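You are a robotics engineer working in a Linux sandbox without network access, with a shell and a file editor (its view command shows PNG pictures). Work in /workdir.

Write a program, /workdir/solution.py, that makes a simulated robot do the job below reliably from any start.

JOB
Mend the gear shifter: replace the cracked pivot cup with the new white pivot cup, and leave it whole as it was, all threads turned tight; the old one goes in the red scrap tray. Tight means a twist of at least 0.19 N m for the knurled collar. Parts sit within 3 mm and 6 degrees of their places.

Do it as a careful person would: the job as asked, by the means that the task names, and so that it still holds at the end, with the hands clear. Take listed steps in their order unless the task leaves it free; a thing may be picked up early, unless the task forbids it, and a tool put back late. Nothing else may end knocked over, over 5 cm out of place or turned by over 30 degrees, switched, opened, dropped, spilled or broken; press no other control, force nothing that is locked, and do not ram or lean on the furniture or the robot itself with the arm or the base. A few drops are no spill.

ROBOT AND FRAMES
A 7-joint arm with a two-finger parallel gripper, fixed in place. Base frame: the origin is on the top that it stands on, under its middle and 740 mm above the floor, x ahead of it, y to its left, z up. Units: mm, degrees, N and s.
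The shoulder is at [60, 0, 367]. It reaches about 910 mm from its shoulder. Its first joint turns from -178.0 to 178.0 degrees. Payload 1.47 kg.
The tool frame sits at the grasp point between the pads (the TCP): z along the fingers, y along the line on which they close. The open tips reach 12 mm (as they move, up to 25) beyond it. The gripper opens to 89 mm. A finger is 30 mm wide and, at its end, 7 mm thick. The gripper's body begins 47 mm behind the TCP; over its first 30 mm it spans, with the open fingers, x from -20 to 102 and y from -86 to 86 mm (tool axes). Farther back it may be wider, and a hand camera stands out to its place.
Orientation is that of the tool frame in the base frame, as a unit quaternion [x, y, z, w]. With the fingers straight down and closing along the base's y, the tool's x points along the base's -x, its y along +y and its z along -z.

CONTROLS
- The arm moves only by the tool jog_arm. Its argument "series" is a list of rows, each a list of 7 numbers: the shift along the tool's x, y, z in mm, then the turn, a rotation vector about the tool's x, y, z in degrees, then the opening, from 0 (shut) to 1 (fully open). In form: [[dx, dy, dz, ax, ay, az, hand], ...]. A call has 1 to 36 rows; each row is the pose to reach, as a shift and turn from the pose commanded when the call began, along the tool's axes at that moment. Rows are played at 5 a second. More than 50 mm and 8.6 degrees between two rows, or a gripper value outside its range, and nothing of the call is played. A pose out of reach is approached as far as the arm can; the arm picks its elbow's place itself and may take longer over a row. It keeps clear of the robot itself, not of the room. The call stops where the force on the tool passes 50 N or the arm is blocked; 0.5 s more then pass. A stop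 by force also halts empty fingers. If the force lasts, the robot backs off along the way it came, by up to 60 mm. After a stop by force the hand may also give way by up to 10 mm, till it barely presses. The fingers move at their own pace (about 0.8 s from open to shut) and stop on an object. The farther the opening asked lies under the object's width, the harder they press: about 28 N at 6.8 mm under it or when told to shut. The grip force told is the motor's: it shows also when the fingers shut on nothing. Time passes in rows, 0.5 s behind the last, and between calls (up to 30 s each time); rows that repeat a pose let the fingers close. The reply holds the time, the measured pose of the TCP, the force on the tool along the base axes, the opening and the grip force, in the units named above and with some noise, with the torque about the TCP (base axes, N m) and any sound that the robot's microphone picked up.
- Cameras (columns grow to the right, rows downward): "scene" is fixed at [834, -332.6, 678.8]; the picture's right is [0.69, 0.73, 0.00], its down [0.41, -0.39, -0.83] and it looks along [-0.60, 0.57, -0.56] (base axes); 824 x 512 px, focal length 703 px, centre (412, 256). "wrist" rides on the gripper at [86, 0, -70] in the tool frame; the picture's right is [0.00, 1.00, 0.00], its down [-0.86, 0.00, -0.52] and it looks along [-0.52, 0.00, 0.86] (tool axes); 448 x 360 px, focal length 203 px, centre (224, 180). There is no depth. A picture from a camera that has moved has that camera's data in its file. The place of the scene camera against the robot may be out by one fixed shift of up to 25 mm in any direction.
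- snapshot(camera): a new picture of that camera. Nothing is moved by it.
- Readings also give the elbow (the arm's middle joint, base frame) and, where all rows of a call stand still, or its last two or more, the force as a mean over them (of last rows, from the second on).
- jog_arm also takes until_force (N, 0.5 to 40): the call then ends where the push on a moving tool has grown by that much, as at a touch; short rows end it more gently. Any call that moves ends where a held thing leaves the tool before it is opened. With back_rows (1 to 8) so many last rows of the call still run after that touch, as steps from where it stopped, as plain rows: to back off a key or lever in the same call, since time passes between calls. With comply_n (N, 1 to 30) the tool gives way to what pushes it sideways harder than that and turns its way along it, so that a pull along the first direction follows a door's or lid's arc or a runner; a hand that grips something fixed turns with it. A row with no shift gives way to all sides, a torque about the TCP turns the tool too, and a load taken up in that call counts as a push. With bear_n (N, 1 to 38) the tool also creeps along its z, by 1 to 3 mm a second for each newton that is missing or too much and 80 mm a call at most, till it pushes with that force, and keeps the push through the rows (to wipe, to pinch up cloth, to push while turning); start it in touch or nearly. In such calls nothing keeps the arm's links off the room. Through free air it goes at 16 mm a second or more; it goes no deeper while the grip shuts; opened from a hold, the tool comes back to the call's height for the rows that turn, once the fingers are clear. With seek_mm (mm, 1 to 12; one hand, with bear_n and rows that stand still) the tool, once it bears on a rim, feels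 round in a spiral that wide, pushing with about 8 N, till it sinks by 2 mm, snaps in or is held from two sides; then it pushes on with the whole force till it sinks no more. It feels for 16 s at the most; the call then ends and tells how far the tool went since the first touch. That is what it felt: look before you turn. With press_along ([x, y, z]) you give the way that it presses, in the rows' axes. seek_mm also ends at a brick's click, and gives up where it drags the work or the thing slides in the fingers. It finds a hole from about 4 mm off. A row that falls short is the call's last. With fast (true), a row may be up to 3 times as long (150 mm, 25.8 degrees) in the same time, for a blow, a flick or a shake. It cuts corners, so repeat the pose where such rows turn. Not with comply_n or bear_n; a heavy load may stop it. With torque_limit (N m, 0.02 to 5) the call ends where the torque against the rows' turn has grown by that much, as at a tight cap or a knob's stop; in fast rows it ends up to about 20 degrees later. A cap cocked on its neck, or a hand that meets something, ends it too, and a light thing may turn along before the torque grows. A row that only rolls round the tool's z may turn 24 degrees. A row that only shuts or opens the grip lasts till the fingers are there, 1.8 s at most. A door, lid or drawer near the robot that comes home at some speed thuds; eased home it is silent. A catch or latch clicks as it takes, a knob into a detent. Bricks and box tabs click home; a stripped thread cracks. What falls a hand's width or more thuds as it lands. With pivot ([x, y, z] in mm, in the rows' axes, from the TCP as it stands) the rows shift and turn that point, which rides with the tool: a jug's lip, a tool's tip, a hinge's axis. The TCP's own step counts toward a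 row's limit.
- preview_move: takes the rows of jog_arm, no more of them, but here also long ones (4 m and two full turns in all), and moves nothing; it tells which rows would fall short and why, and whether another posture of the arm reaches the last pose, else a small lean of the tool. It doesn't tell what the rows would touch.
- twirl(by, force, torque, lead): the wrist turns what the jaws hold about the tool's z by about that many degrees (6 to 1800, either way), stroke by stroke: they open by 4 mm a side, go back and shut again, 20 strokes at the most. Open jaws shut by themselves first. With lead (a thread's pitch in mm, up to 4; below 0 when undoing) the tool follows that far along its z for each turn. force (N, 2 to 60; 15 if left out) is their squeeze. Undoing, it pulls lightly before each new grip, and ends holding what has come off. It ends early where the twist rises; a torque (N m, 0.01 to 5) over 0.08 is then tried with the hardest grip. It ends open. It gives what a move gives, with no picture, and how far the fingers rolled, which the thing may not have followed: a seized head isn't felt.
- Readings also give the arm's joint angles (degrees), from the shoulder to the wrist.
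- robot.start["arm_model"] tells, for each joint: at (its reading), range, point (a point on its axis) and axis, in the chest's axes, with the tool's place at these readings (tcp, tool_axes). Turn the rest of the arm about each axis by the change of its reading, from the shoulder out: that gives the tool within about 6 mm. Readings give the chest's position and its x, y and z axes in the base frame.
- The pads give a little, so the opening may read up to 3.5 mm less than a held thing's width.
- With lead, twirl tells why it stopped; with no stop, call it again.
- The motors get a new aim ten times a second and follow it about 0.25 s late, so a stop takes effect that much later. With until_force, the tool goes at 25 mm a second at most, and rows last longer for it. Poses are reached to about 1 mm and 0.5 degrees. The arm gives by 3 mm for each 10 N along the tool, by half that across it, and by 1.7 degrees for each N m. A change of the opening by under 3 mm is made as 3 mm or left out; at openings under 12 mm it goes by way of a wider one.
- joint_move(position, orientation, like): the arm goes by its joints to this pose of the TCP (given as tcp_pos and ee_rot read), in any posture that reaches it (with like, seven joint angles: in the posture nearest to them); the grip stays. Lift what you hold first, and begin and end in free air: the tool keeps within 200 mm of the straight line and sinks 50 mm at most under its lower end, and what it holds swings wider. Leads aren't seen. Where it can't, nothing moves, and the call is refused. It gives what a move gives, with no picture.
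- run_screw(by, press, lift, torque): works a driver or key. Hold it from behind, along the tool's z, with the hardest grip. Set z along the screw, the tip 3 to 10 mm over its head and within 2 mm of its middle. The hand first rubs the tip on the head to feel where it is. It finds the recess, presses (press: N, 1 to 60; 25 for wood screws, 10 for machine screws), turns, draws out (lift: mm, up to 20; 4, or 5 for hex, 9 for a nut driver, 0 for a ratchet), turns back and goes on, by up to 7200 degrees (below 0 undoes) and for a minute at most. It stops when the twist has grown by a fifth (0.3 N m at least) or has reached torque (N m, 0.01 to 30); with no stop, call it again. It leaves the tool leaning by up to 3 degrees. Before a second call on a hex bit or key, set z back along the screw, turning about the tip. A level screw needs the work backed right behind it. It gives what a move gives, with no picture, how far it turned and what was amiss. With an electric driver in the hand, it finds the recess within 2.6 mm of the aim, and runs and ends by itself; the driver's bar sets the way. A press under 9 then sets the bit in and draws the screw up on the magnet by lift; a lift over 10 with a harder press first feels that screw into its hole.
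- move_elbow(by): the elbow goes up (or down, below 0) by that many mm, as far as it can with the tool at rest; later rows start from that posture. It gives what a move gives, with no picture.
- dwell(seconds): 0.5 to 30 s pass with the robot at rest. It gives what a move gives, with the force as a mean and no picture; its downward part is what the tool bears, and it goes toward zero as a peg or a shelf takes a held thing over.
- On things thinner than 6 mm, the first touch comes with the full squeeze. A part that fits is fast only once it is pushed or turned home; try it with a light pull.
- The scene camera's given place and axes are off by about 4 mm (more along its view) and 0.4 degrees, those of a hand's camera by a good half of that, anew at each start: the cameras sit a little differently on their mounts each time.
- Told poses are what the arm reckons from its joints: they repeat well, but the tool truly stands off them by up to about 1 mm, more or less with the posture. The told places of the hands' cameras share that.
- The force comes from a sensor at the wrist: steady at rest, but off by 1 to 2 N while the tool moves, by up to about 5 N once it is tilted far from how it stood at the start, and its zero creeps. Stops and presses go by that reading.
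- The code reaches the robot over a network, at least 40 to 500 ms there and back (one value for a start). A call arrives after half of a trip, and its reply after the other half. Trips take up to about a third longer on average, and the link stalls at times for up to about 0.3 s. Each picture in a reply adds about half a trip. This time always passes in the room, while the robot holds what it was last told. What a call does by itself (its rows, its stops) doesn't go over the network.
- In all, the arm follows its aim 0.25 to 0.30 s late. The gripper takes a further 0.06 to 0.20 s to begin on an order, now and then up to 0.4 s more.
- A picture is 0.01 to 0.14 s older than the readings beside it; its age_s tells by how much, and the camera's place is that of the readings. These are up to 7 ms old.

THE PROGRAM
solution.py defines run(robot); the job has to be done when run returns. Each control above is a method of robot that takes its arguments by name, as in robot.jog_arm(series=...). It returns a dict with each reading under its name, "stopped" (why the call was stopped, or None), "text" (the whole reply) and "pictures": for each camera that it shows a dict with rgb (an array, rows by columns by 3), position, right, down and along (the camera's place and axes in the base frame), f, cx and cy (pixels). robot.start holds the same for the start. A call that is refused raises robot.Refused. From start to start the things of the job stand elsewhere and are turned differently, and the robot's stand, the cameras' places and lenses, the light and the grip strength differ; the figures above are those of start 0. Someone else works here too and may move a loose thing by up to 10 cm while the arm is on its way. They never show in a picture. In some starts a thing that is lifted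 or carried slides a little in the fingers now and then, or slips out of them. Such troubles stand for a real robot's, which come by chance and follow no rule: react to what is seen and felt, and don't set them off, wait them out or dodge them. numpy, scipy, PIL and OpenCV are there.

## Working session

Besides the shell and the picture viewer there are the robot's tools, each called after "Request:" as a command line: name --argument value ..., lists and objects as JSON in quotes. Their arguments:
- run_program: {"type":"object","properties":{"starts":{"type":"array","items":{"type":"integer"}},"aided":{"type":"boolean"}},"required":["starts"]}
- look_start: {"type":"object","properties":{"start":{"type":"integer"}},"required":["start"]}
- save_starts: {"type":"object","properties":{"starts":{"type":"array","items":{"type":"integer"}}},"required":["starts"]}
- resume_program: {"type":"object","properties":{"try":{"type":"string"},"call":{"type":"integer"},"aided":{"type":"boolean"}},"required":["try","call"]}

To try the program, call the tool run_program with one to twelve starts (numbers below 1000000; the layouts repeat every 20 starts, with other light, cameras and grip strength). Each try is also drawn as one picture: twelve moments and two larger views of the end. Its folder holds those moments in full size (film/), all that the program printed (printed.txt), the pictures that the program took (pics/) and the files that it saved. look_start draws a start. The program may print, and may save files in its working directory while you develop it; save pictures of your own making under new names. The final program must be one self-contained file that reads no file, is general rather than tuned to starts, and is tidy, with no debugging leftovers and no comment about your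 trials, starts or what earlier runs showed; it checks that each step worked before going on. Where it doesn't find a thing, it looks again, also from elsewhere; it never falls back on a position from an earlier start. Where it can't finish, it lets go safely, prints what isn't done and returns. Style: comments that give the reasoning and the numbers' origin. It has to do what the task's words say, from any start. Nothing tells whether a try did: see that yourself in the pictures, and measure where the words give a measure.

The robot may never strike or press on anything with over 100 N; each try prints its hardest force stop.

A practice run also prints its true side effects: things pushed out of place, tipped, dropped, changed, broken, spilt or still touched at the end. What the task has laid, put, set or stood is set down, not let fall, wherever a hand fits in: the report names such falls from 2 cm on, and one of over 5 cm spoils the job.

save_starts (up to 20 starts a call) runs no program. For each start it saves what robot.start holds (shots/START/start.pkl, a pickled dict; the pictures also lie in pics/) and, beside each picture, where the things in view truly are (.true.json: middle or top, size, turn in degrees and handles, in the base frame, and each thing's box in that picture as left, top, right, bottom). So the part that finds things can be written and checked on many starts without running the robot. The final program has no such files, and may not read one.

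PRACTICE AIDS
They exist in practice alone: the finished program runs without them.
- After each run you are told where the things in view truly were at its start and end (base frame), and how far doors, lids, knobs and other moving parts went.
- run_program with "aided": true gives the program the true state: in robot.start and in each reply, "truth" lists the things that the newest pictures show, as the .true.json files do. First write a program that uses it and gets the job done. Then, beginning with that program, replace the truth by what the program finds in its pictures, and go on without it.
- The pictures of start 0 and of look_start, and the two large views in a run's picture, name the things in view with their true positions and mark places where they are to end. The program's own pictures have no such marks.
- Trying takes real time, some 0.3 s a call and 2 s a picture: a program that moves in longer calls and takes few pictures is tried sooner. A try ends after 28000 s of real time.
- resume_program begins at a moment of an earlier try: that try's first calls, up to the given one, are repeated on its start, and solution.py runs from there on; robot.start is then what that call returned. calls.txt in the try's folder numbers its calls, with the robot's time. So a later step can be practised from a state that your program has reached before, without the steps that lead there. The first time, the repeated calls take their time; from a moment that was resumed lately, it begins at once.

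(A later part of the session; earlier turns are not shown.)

View /workdir/runs/026_start192/film.png

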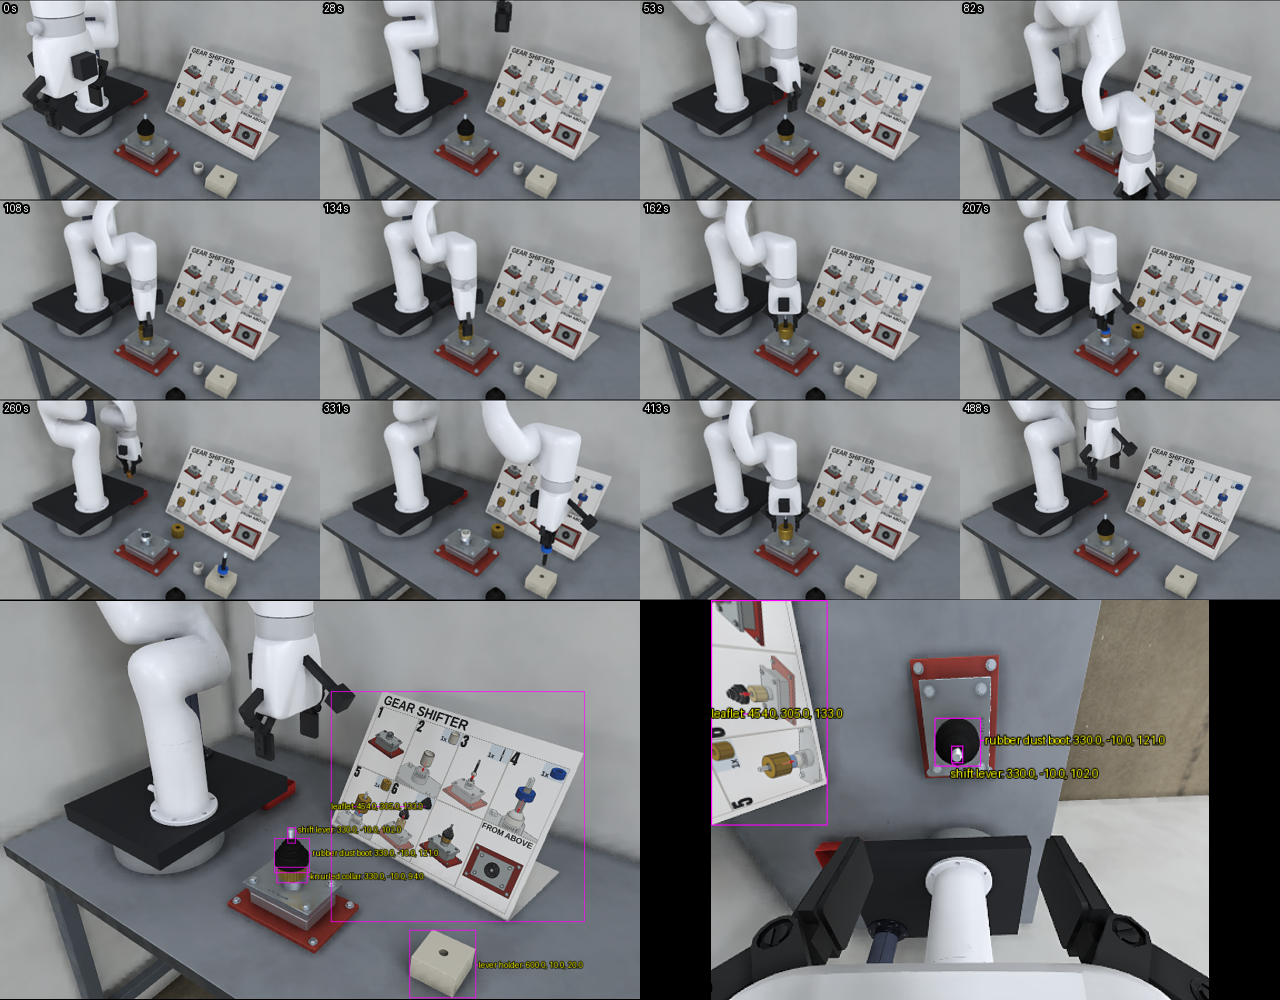

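```bash
cd /workdir/runs; ls 026_start192 026_start192/pics | head -100; sed -n 1,12p 026_start192/calls.txt | cut -c1-250
```

```text
026_start192:
calls.txt
film
film.png
pics
printed.txt
solution.py

026_start192/pics:
000_scene.json
000_scene.png
000_wrist.json
000_wrist.png
003_wrist.json
003_wrist.png
006_wrist.json
006_wrist.png
008_wrist.json
008_wrist.png
012_wrist.json
012_wrist.png
014_wrist.json
014_wrist.png
017_wrist.json
017_wrist.png
019_wrist.json
019_wrist.png
021_wrist.json
021_wrist.png
024_wrist.json
024_wrist.png
029_wrist.json
029_wrist.png
032_wrist.json
032_wrist.png
034_wrist.json
034_wrist.png
037_wrist.json
037_wrist.png
045_wrist.json
045_wrist.png
059_wrist.json
059_wrist.png
063_wrist.json
063_wrist.png
131_wrist.json
131_wrist.png
135_wrist.json
135_wrist.png
143_wrist.json
143_wrist.png
151_wrist.json
151_wrist.png
155_wrist.json
155_wrist.png
168_wrist.json
168_wrist.png
173_wrist.json
173_wrist.png
181_wrist.json
181_wrist.png
184_wrist.json
184_wrist.png
197_wrist.json
197_wrist.png
201_wrist.json
201_wrist.png
204_wrist.json
204_wrist.png
217_wrist.json
217_wrist.png
221_wrist.json
221_wrist.png
224_wrist.json
224_wrist.png
273_wrist.json
273_wrist.png
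278_wrist.json
278_wrist.png
282_wrist.json
282_wrist.png
293_wrist.json
293_wrist.png
1 1.4 s jog_arm
2 3.1 s jog_arm
3 3.1 s snapshot
4 7.0 s jog_arm
5 7.0 s snapshot
6 10.7 s jog_arm
7 10.7 s snapshot
8 15.0 s jog_arm
9 16.2 s joint_move
10 16.3 s snapshot
11 18.5 s jog_arm
12 18.6 s snapshot
```

```bash
cd /workdir/dev; cat > m1.py <<'EOF'
import sys,glob,cv2,numpy as np
rows=[]
for r in sys.argv[1:]:
    fs=sorted(glob.glob('/workdir/runs/%s/pics/*_wrist.png'%r))
    def red(f):
        im=cv2.imread(f).astype(float)[60:300,120:330]; return ((im[...,2]>1.8*im[...,1])&(im[...,2]>50)&(im[...,0]>0.6*im[...,1])).mean()
    def grey(f): return 0
    # last picture mostly filled by the tray
    sc=[red(f) for f in fs]; 
    i=max(range(14,len(fs)-8),key=lambda i:sc[i])
    ims=[]
    for f in fs[i-1:i+2]+[fs[-1]]:
        im=cv2.resize(cv2.imread(f),(336,270)); cv2.putText(im,r[-3:]+' '+f[-13:-10],(4,16),0,.5,(0,255,255),1); ims.append(im)
    rows.append(np.hstack(ims))
cv2.imwrite('/tmp/m1.png',np.vstack(rows))
EOF
python3 m1.py 026_start186 026_start188 026_start192 025_start172 025_start175 && echo ok
```

```text
ok
```

View /tmp/m1.png

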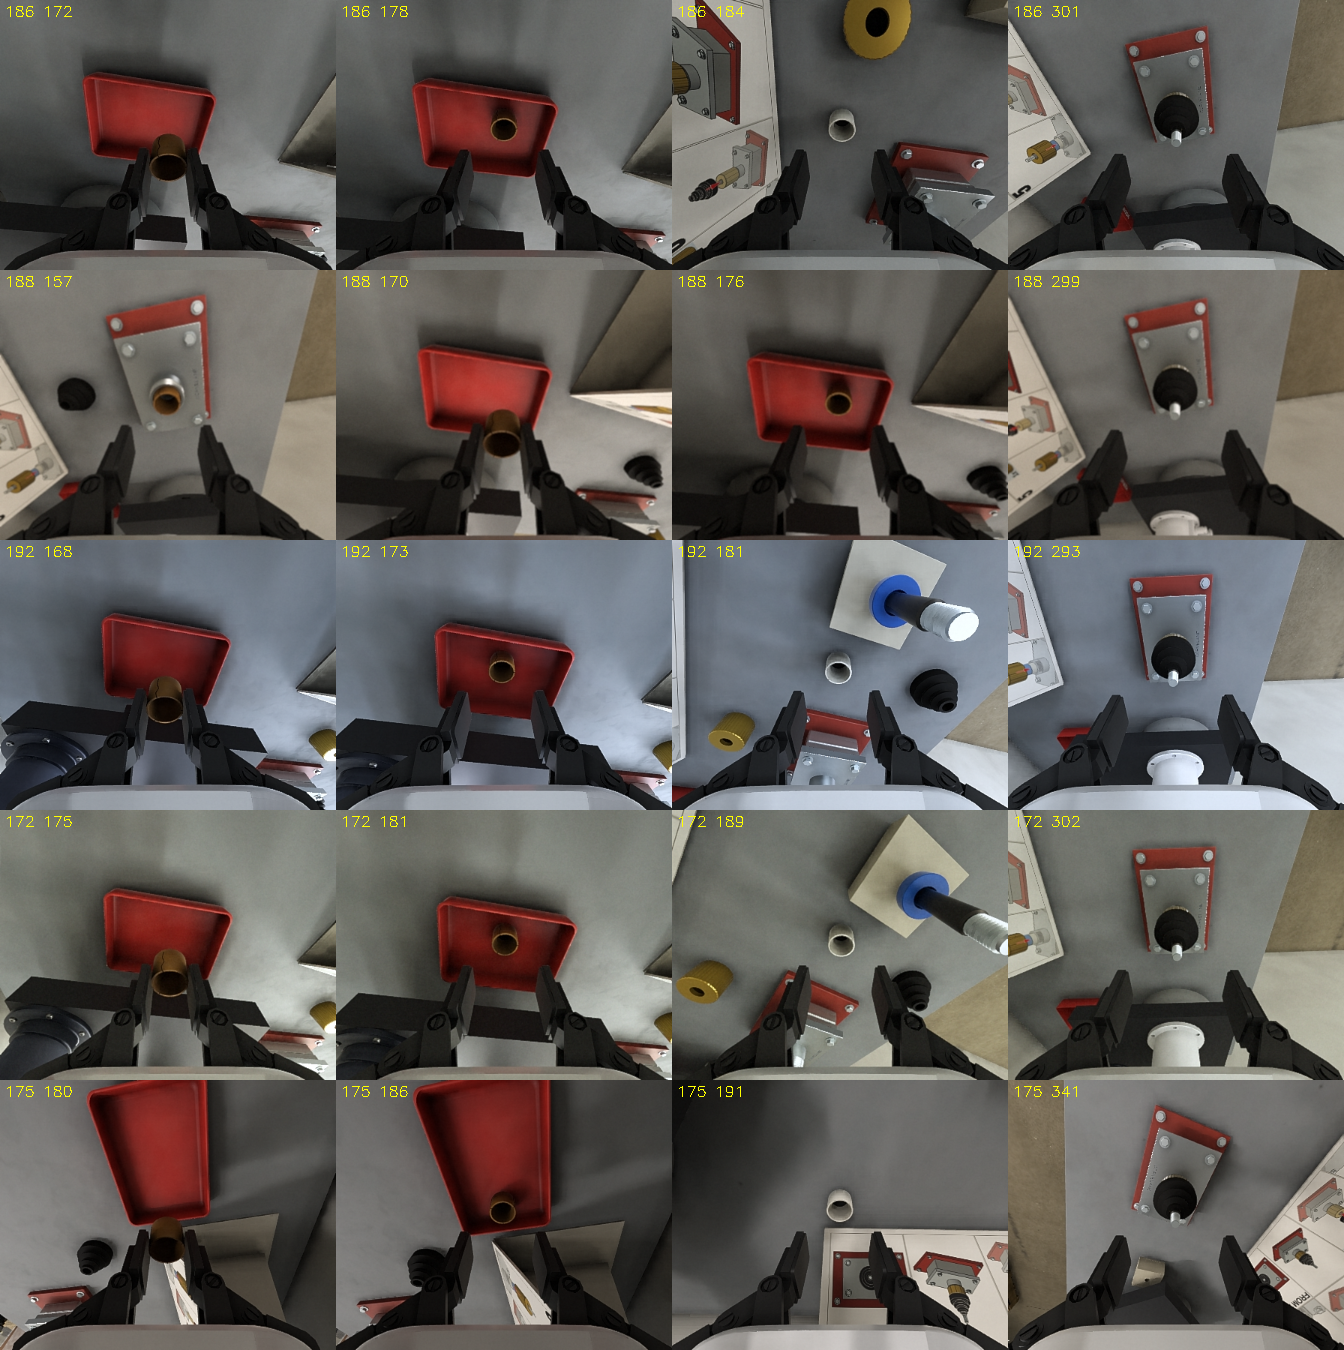

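View /workdir/runs/026_start194/film.png

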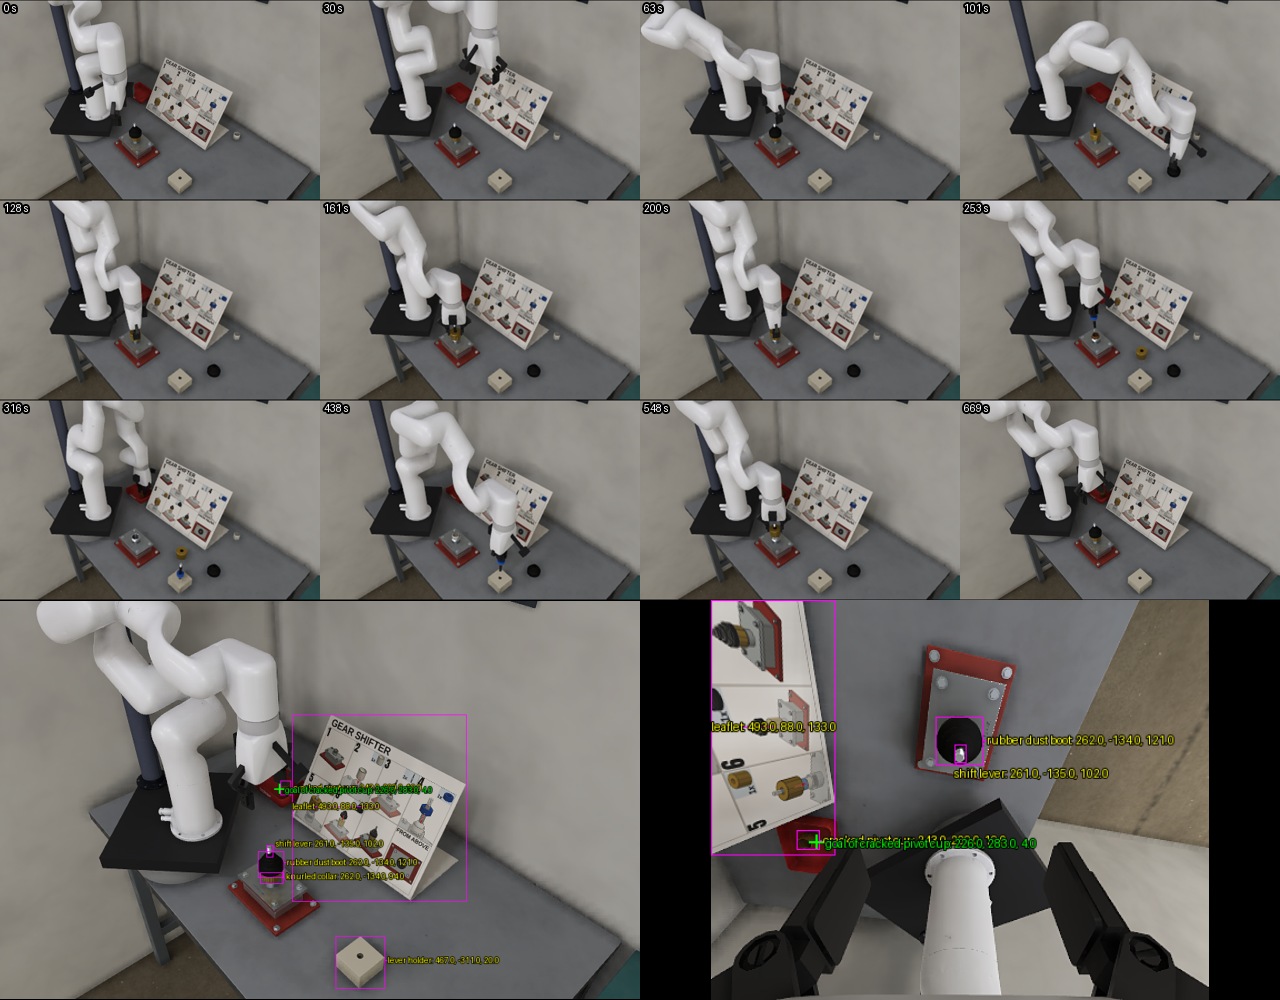

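```bash
cd /workdir/dev; cat > m2.py <<'EOF'
import sys,glob,cv2,numpy as np
r=sys.argv[1]; a,b=int(sys.argv[2]),int(sys.argv[3])
fs=sorted(glob.glob('/workdir/runs/%s/pics/*_wrist.png'%r)); fs=fs[a:b or None]
ims=[]
for f in fs:
    im=cv2.resize(cv2.imread(f),(299,240)); cv2.putText(im,r[-3:]+' '+f[-13:-10],(4,16),0,.5,(0,255,255),1); ims.append(im)
while len(ims)%5: ims.append(0*ims[0])
cv2.imwrite(sys.argv[4],np.vstack([np.hstack(ims[i:i+5]) for i in range(0,len(ims),5)]))
EOF
python3 m2.py 026_start194 -17 -2 /tmp/a.png; python3 m2.py 026_start185 -22 -2 /tmp/b.png; echo ok
```

```text
ok
```

View /tmp/a.png

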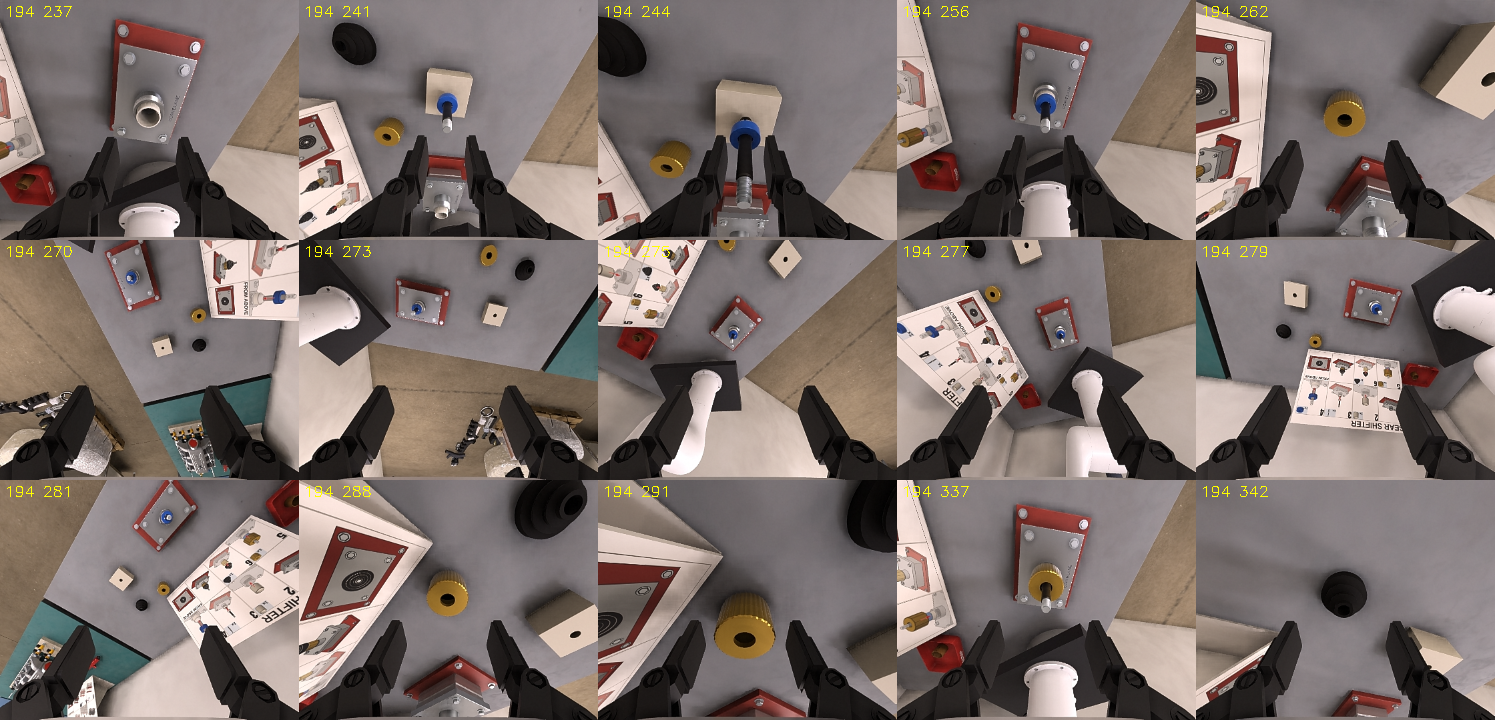

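View /tmp/b.png

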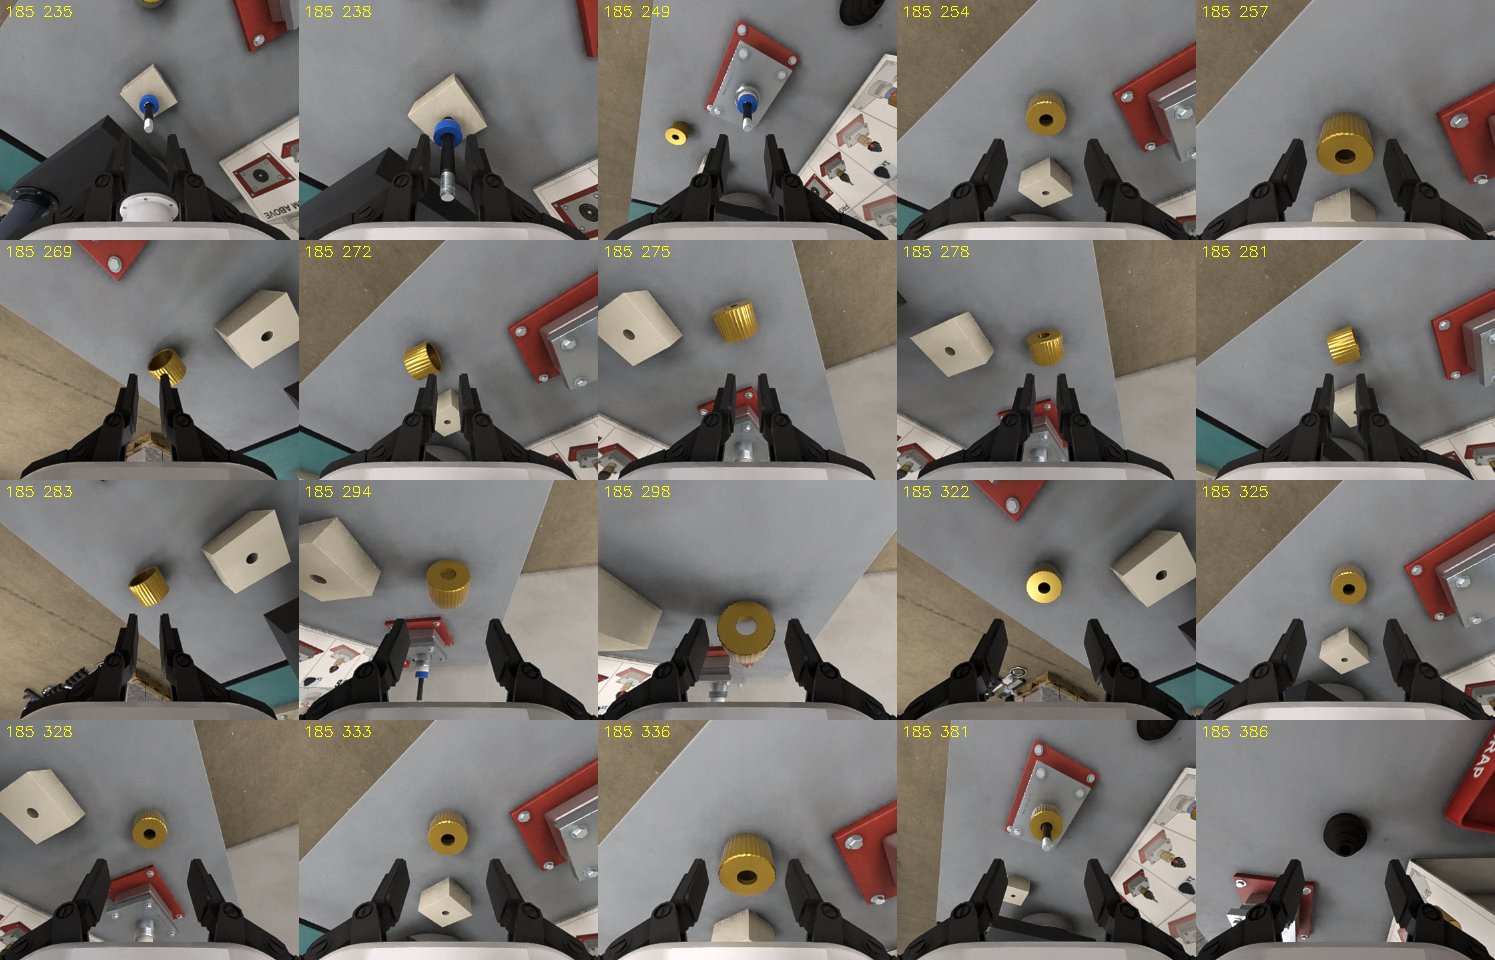

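Request:
run_program --starts '[196,197,198,199,200,201,202,203,5004,70009,123452,876517]' --aided false

```text
start 196: the program ran to its end; ended at 611 s after 315 calls; force stops 0; side effects: none; picture: runs/027_start196/film.png
truly, at the start (base frame, mm): white pivot cup middle [95.0, -614.0, 15.0], turned 98.0 degrees; shift lever middle [-10.0, -380.0, 102.0], turned -90.0 degrees; rubber dust boot middle [-10.0, -380.0, 121.0], turned -90.0 degrees; knurled collar middle [-10.0, -380.0, 94.0], turned -90.0 degrees; scrap top [260.0, -60.0, 4.0], turned -90.0 degrees; leaflet middle [310.0, -400.0, 133.0], turned -99.0 degrees; lever holder middle [10.0, -650.0, 20.0], turned -90.0 degrees
truly, at the end (base frame, mm): shift lever middle [-10.0, -380.0, 102.0], turned -89.0 degrees; rubber dust boot middle [-10.0, -381.0, 121.0], turned -92.0 degrees; knurled collar middle [-10.0, -380.0, 94.0], turned 32.0 degrees; cracked pivot cup middle [278.0, -82.0, 19.0], turned 19.0 degrees; scrap top [260.0, -60.0, 4.0], turned -90.0 degrees; leaflet middle [310.0, -400.0, 133.0], turned -99.0 degrees; lever holder middle [10.0, -650.0, 20.0], turned -90.0 degrees
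Done: find the shifter, the white cup and the tray.
Done: take off the dust boot.
Attempt 1 failed: the part slipped out of the fingers.
Done: unscrew the collar.
Done: lift out the lever with its seat ring.
Done: put the cracked cup in the scrap tray.
Done: put in the white cup.
Done: put back the lever with its seat ring.
Done: screw the collar on tight.
Done: put back the dust boot.

start 197: the program ran to its end; ended at 588 s after 305 calls; force stops 0; side effects: none; picture: runs/027_start197/film.png
truly, at the start (base frame, mm): white pivot cup middle [-6.0, -284.0, 15.0], turned 104.0 degrees; shift lever middle [481.0, -184.0, 102.0], turned 135.0 degrees; rubber dust boot middle [481.0, -184.0, 121.0], turned 135.0 degrees; knurled collar middle [481.0, -184.0, 94.0], turned 135.0 degrees; scrap top [516.0, -601.0, 4.0], turned 135.0 degrees; lever holder middle [276.0, -7.0, 20.0], turned 135.0 degrees
truly, at the end (base frame, mm): shift lever middle [481.0, -184.0, 102.0], turned 136.0 degrees; rubber dust boot middle [481.0, -184.0, 121.0], turned 135.0 degrees; knurled collar middle [481.0, -184.0, 94.0], turned 6.0 degrees; cracked pivot cup middle [487.0, -571.0, 19.0], turned 105.0 degrees; scrap top [516.0, -601.0, 4.0], turned 135.0 degrees; lever holder middle [276.0, -7.0, 20.0], turned 135.0 degrees; leaflet middle [210.0, -443.0, 133.0], turned 132.0 degrees
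Done: find the shifter, the white cup and the tray.
Done: take off the dust boot.
Done: unscrew the collar.
Done: lift out the lever with its seat ring.
Done: put the cracked cup in the scrap tray.
Done: put in the white cup.
Done: put back the lever with its seat ring.
Done: screw the collar on tight.
Done: put back the dust boot.

start 198: the program ran to its end; ended at 530 s after 281 calls; force stops 0; side effects: none; picture: runs/027_start198/film.png
truly, at the start (base frame, mm): white pivot cup middle [376.0, 209.0, 15.0], turned 114.0 degrees; shift lever middle [380.0, 90.0, 102.0], turned 0.0 degrees; rubber dust boot middle [380.0, 90.0, 121.0], turned 0.0 degrees; knurled collar middle [380.0, 90.0, 94.0], turned 0.0 degrees; scrap top [60.0, 360.0, 4.0], turned 0.0 degrees
truly, at the end (base frame, mm): shift lever middle [380.0, 90.0, 102.0], turned 1.0 degrees; rubber dust boot middle [379.0, 90.0, 121.0], turned 0.0 degrees; knurled collar middle [380.0, 90.0, 94.0], turned -133.0 degrees; cracked pivot cup middle [59.0, 363.0, 19.0], turned 74.0 degrees; scrap top [60.0, 360.0, 4.0], turned 0.0 degrees; leaflet middle [506.0, 388.0, 133.0], turned 14.0 degrees; lever holder middle [650.0, 110.0, 20.0], turned 0.0 degrees
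Done: find the shifter, the white cup and the tray.
Done: take off the dust boot.
Done: unscrew the collar.
Done: lift out the lever with its seat ring.
Done: put the cracked cup in the scrap tray.
Done: put in the white cup.
Done: put back the lever with its seat ring.
Done: screw the collar on tight.
Done: put back the dust boot.

start 199: the program ran to its end; ended at 467 s after 249 calls; force stops 0; side effects: none; picture: runs/027_start199/film.png
truly, at the start (base frame, mm): white pivot cup middle [606.0, 244.0, 15.0], turned -68.0 degrees; shift lever middle [380.0, 90.0, 102.0], turned 0.0 degrees; rubber dust boot middle [380.0, 90.0, 121.0], turned 0.0 degrees; knurled collar middle [380.0, 90.0, 94.0], turned 0.0 degrees; scrap top [60.0, 360.0, 4.0], turned 0.0 degrees; lever holder middle [650.0, 110.0, 20.0], turned 0.0 degrees
truly, at the end (base frame, mm): shift lever middle [380.0, 90.0, 102.0], turned 4.0 degrees; rubber dust boot middle [380.0, 90.0, 121.0], turned 0.0 degrees; knurled collar middle [380.0, 90.0, 94.0], turned -136.0 degrees; cracked pivot cup middle [59.0, 362.0, 19.0], turned 73.0 degrees; scrap top [60.0, 360.0, 4.0], turned 0.0 degrees; lever holder middle [650.0, 110.0, 20.0], turned 0.0 degrees; leaflet middle [464.0, 439.0, 133.0], turned 0.0 degrees
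Done: find the shifter, the white cup and the tray.
Done: take off the dust boot.
Done: unscrew the collar.
Done: lift out the lever with its seat ring.
Done: put the cracked cup in the scrap tray.
Done: put in the white cup.
Done: put back the lever with its seat ring.
Done: screw the collar on tight.
Done: put back the dust boot.

start 200: the program ran to its end; ended at 550 s after 260 calls; force stops 0; side effects: none; picture: runs/027_start200/film.png
truly, at the start (base frame, mm): white pivot cup middle [530.0, 184.0, 15.0], turned -166.0 degrees; shift lever middle [380.0, 90.0, 102.0], turned 0.0 degrees; rubber dust boot middle [380.0, 90.0, 121.0], turned 0.0 degrees; knurled collar middle [380.0, 90.0, 94.0], turned 0.0 degrees; scrap top [60.0, 360.0, 4.0], turned 0.0 degrees; lever holder middle [650.0, 110.0, 20.0], turned 0.0 degrees; leaflet middle [381.0, 419.0, 133.0], turned -1.0 degrees
truly, at the end (base frame, mm): shift lever middle [381.0, 90.0, 102.0], turned 2.0 degrees; rubber dust boot middle [380.0, 90.0, 121.0], turned 0.0 degrees; knurled collar middle [380.0, 90.0, 94.0], turned -137.0 degrees; cracked pivot cup middle [59.0, 362.0, 19.0], turned 74.0 degrees; scrap top [60.0, 360.0, 4.0], turned 0.0 degrees; leaflet middle [381.0, 419.0, 133.0], turned -1.0 degrees; lever holder middle [650.0, 110.0, 20.0], turned 0.0 degrees
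Done: find the shifter, the white cup and the tray.
Done: take off the dust boot.
Done: unscrew the collar.
Done: lift out the lever with its seat ring.
Done: put the cracked cup in the scrap tray.
Done: put in the white cup.
Done: put back the lever with its seat ring.
Done: screw the collar on tight.
Done: put back the dust boot.

start 201: the program ran to its end; ended at 614 s after 289 calls; force stops 0; side effects: none; picture: runs/027_start201/film.png
truly, at the start (base frame, mm): white pivot cup middle [471.0, 189.0, 15.0], turned 19.0 degrees; shift lever middle [330.0, 90.0, 102.0], turned 0.0 degrees; rubber dust boot middle [330.0, 90.0, 121.0], turned 0.0 degrees; knurled collar middle [330.0, 90.0, 94.0], turned 0.0 degrees; scrap top [10.0, 360.0, 4.0], turned 0.0 degrees; leaflet middle [458.0, 348.0, 133.0], turned 5.0 degrees; lever holder middle [600.0, 110.0, 20.0], turned 0.0 degrees
truly, at the end (base frame, mm): shift lever middle [330.0, 90.0, 102.0], turned 2.0 degrees; rubber dust boot middle [330.0, 90.0, 121.0], turned 0.0 degrees; knurled collar middle [330.0, 90.0, 94.0], turned -130.0 degrees; cracked pivot cup middle [10.0, 360.0, 19.0], turned 79.0 degrees; scrap top [10.0, 360.0, 4.0], turned 0.0 degrees; leaflet middle [458.0, 348.0, 133.0], turned 5.0 degrees; lever holder middle [600.0, 110.0, 20.0], turned 0.0 degrees
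Done: find the shifter, the white cup and the tray.
Done: take off the dust boot.
Done: unscrew the collar.
Done: lift out the lever with its seat ring.
Done: put the cracked cup in the scrap tray.
Done: put in the white cup.
Done: put back the lever with its seat ring.
Done: screw the collar on tight.
Done: put back the dust boot.

start 202: the program ran to its end; ended at 497 s after 261 calls; force stops 0; side effects: none; picture: runs/027_start202/film.png
truly, at the start (base frame, mm): white pivot cup middle [541.0, 140.0, 15.0], turned 7.0 degrees; shift lever middle [380.0, 40.0, 102.0], turned 0.0 degrees; rubber dust boot middle [380.0, 40.0, 121.0], turned 0.0 degrees; knurled collar middle [380.0, 40.0, 94.0], turned 0.0 degrees; scrap top [60.0, 310.0, 4.0], turned 0.0 degrees; leaflet middle [420.0, 420.0, 133.0], turned -2.0 degrees; lever holder middle [650.0, 60.0, 20.0], turned 0.0 degrees
truly, at the end (base frame, mm): shift lever middle [380.0, 40.0, 102.0], turned -1.0 degrees; rubber dust boot middle [380.0, 40.0, 121.0], turned 1.0 degrees; knurled collar middle [380.0, 40.0, 94.0], turned -132.0 degrees; cracked pivot cup middle [59.0, 312.0, 19.0], turned 82.0 degrees; scrap top [60.0, 310.0, 4.0], turned 0.0 degrees; lever holder middle [650.0, 60.0, 20.0], turned 0.0 degrees; leaflet middle [420.0, 420.0, 133.0], turned -2.0 degrees
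Done: find the shifter, the white cup and the tray.
Done: take off the dust boot.
Done: unscrew the collar.
Done: lift out the lever with its seat ring.
Done: put the cracked cup in the scrap tray.
Done: put in the white cup.
Done: put back the lever with its seat ring.
Done: screw the collar on tight.
Done: put back the dust boot.

start 203: the program ran to its end; ended at 549 s after 264 calls; force stops 0; side effects: none; picture: runs/027_start203/film.png
truly, at the start (base frame, mm): white pivot cup middle [670.0, -259.0, 15.0], turned 41.0 degrees; shift lever middle [262.0, -134.0, 102.0], turned -45.0 degrees; rubber dust boot middle [262.0, -134.0, 121.0], turned -45.0 degrees; knurled collar middle [262.0, -134.0, 94.0], turned -45.0 degrees; scrap top [226.0, 283.0, 4.0], turned -45.0 degrees; leaflet middle [510.0, 3.0, 133.0], turned -49.0 degrees; red scrap tray middle [226.0, 283.0, 15.0], turned -45.0 degrees
truly, at the end (base frame, mm): shift lever middle [262.0, -134.0, 102.0], turned -45.0 degrees; rubber dust boot middle [262.0, -135.0, 121.0], turned -43.0 degrees; knurled collar middle [262.0, -134.0, 94.0], turned -180.0 degrees; cracked pivot cup middle [243.0, 266.0, 19.0], turned -15.0 degrees; scrap top [226.0, 283.0, 4.0], turned -45.0 degrees; leaflet middle [510.0, 3.0, 133.0], turned -49.0 degrees; lever holder middle [467.0, -311.0, 20.0], turned -45.0 degrees
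Done: find the shifter, the white cup and the tray.
Done: take off the dust boot.
Done: unscrew the collar.
Done: lift out the lever with its seat ring.
Done: put the cracked cup in the scrap tray.
Done: put in the white cup.
Done: put back the lever with its seat ring.
Done: screw the collar on tight.
Done: put back the dust boot.

start 5004: the program ran to its end; ended at 561 s after 260 calls; force stops 0; side effects: none; picture: runs/027_start5004/film.png
truly, at the start (base frame, mm): white pivot cup middle [205.0, -513.0, 15.0], turned 29.0 degrees; shift lever middle [-10.0, -380.0, 102.0], turned -90.0 degrees; rubber dust boot middle [-10.0, -380.0, 121.0], turned -90.0 degrees; knurled collar middle [-10.0, -380.0, 94.0], turned -90.0 degrees; scrap top [260.0, -60.0, 4.0], turned -90.0 degrees
truly, at the end (base frame, mm): shift lever middle [-10.0, -380.0, 102.0], turned -89.0 degrees; rubber dust boot middle [-10.0, -379.0, 121.0], turned -92.0 degrees; knurled collar middle [-10.0, -380.0, 94.0], turned 131.0 degrees; cracked pivot cup middle [278.0, -81.0, 19.0], turned 19.0 degrees; scrap top [260.0, -60.0, 4.0], turned -90.0 degrees; lever holder middle [10.0, -650.0, 20.0], turned -90.0 degrees; leaflet middle [366.0, -404.0, 133.0], turned -93.0 degrees
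Done: find the shifter, the white cup and the tray.
Done: take off the dust boot.
Done: unscrew the collar.
Done: lift out the lever with its seat ring.
Done: put the cracked cup in the scrap tray.
Done: put in the white cup.
Done: put back the lever with its seat ring.
Done: screw the collar on tight.
Done: put back the dust boot.

start 70009: the program ran to its end; ended at 540 s after 255 calls; force stops 0; side effects: none; picture: runs/027_start70009/film.png
truly, at the start (base frame, mm): white pivot cup middle [606.0, 166.0, 15.0], turned 135.0 degrees; shift lever middle [330.0, 40.0, 102.0], turned 0.0 degrees; rubber dust boot middle [330.0, 40.0, 121.0], turned 0.0 degrees; knurled collar middle [330.0, 40.0, 94.0], turned 0.0 degrees; scrap top [10.0, 310.0, 4.0], turned 0.0 degrees; lever holder middle [600.0, 60.0, 20.0], turned 0.0 degrees
truly, at the end (base frame, mm): shift lever middle [330.0, 40.0, 102.0], turned 0.0 degrees; rubber dust boot middle [329.0, 40.0, 121.0], turned 1.0 degrees; knurled collar middle [330.0, 40.0, 94.0], turned -134.0 degrees; cracked pivot cup middle [9.0, 313.0, 19.0], turned 91.0 degrees; scrap top [10.0, 310.0, 4.0], turned 0.0 degrees; lever holder middle [600.0, 60.0, 20.0], turned 0.0 degrees; leaflet middle [338.0, 416.0, 133.0], turned 0.0 degrees
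Done: find the shifter, the white cup and the tray.
Done: take off the dust boot.
Done: unscrew the collar.
Done: lift out the lever with its seat ring.
Done: put the cracked cup in the scrap tray.
Done: put in the white cup.
Done: put back the lever with its seat ring.
Done: screw the collar on tight.
Done: put back the dust boot.

start 123452: the program ran to its end; ended at 612 s after 282 calls; force stops 0; side effects: none; picture: runs/027_start123452/film.png
truly, at the start (base frame, mm): white pivot cup middle [516.0, 22.0, 15.0], turned -66.0 degrees; shift lever middle [330.0, -10.0, 102.0], turned 0.0 degrees; rubber dust boot middle [330.0, -10.0, 121.0], turned 0.0 degrees; knurled collar middle [330.0, -10.0, 94.0], turned 0.0 degrees; leaflet middle [454.0, 305.0, 133.0], turned -10.0 degrees; red scrap tray middle [10.0, 260.0, 15.0], turned 0.0 degrees
truly, at the end (base frame, mm): shift lever middle [330.0, -10.0, 102.0], turned 0.0 degrees; rubber dust boot middle [329.0, -10.0, 121.0], turned 1.0 degrees; knurled collar middle [330.0, -10.0, 94.0], turned -165.0 degrees; lever holder middle [600.0, 10.0, 20.0], turned 0.0 degrees; leaflet middle [454.0, 305.0, 133.0], turned -10.0 degrees
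Done: find the shifter, the white cup and the tray.
Done: take off the dust boot.
Done: unscrew the collar.
Done: lift out the lever with its seat ring.
Done: put the cracked cup in the scrap tray.
Done: put in the white cup.
Done: put back the lever with its seat ring.
Done: screw the collar on tight.
Done: put back the dust boot.

start 876517: the program ran to its end; ended at 563 s after 266 calls; force stops 0; side effects: none; picture: runs/027_start876517/film.png
truly, at the start (base frame, mm): white pivot cup middle [-6.0, -284.0, 15.0], turned 104.0 degrees; shift lever middle [481.0, -184.0, 102.0], turned 135.0 degrees; rubber dust boot middle [481.0, -184.0, 121.0], turned 135.0 degrees; knurled collar middle [481.0, -184.0, 94.0], turned 135.0 degrees; scrap top [516.0, -601.0, 4.0], turned 135.0 degrees; leaflet middle [210.0, -443.0, 133.0], turned 132.0 degrees; lever holder middle [276.0, -7.0, 20.0], turned 135.0 degrees
truly, at the end (base frame, mm): white pivot cup middle [481.0, -184.0, 81.0], turned -58.0 degrees; shift lever middle [276.0, -7.0, 68.0], turned 157.0 degrees; blue seat ring middle [276.0, -7.0, 67.0], turned 157.0 degrees; rubber dust boot middle [463.0, -405.0, 21.0], turned 113.0 degrees; knurled collar middle [363.0, -304.0, 18.0], turned -151.0 degrees; cracked pivot cup middle [485.0, -570.0, 19.0], turned 106.0 degrees; scrap top [516.0, -601.0, 4.0], turned 135.0 degrees
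Done: find the shifter, the white cup and the tray.
Done: take off the dust boot.
Done: unscrew the collar.
Done: lift out the lever with its seat ring.
Done: put the cracked cup in the scrap tray.
Done: put in the white cup.
Attempt 1 failed: the hand has no room there.
Attempt 2 failed: the hand has no room there.
Attempt 3 failed: the hand has no room there.
Attempt 4 failed: the hand has no room there.
Attempt 5 failed: the hand has no room there.
Not done: put back the lever with its seat ring; screw the collar on tight; put back the dust boot.
```

```bash
cd /workdir/dev; cp ../solution.py old/final_v24.py; ls ../runs/027_start876517/pics/*wrist.png | wc -l; python3 m2.py 027_start876517 13 38 /tmp/a.png; tail -95 ../runs/027_start876517/calls.txt | head -45 | tr '\n' ';'
```

```text
54
172 392.4 s jog_arm;173 394.3 s jog_arm;174 395.8 s joint_move;175 397.5 s jog_arm;176 398.8 s joint_move;177 400.6 s jog_arm;178 401.7 s jog_arm;179 407.8 s jog_arm;180 409.7 s jog_arm;181 411.6 s jog_arm;182 412.0 s snapshot;183 413.6 s jog_arm;184 415.4 s jog_arm;185 417.0 s jog_arm;186 417.5 s snapshot;187 418.8 s jog_arm;188 422.1 s jog_arm;189 422.6 s snapshot;190 424.0 s jog_arm;191 426.0 s jog_arm;192 429.3 s jog_arm;193 433.9 s jog_arm;194 435.1 s jog_arm;195 436.2 s jog_arm;196 442.5 s jog_arm;197 444.3 s jog_arm;198 446.4 s jog_arm;199 446.9 s snapshot;200 449.0 s jog_arm;201 451.1 s jog_arm;202 452.9 s jog_arm;203 457.2 s jog_arm;204 458.6 s joint_move;205 462.5 s jog_arm;206 463.9 s joint_move;207 464.3 s snapshot;208 467.0 s jog_arm;209 467.5 s snapshot;210 470.2 s jog_arm;211 470.6 s snapshot;212 473.5 s jog_arm;213 473.9 s snapshot;214 476.7 s jog_arm;215 477.1 s snapshot;216 479.9 s jog_arm;
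```

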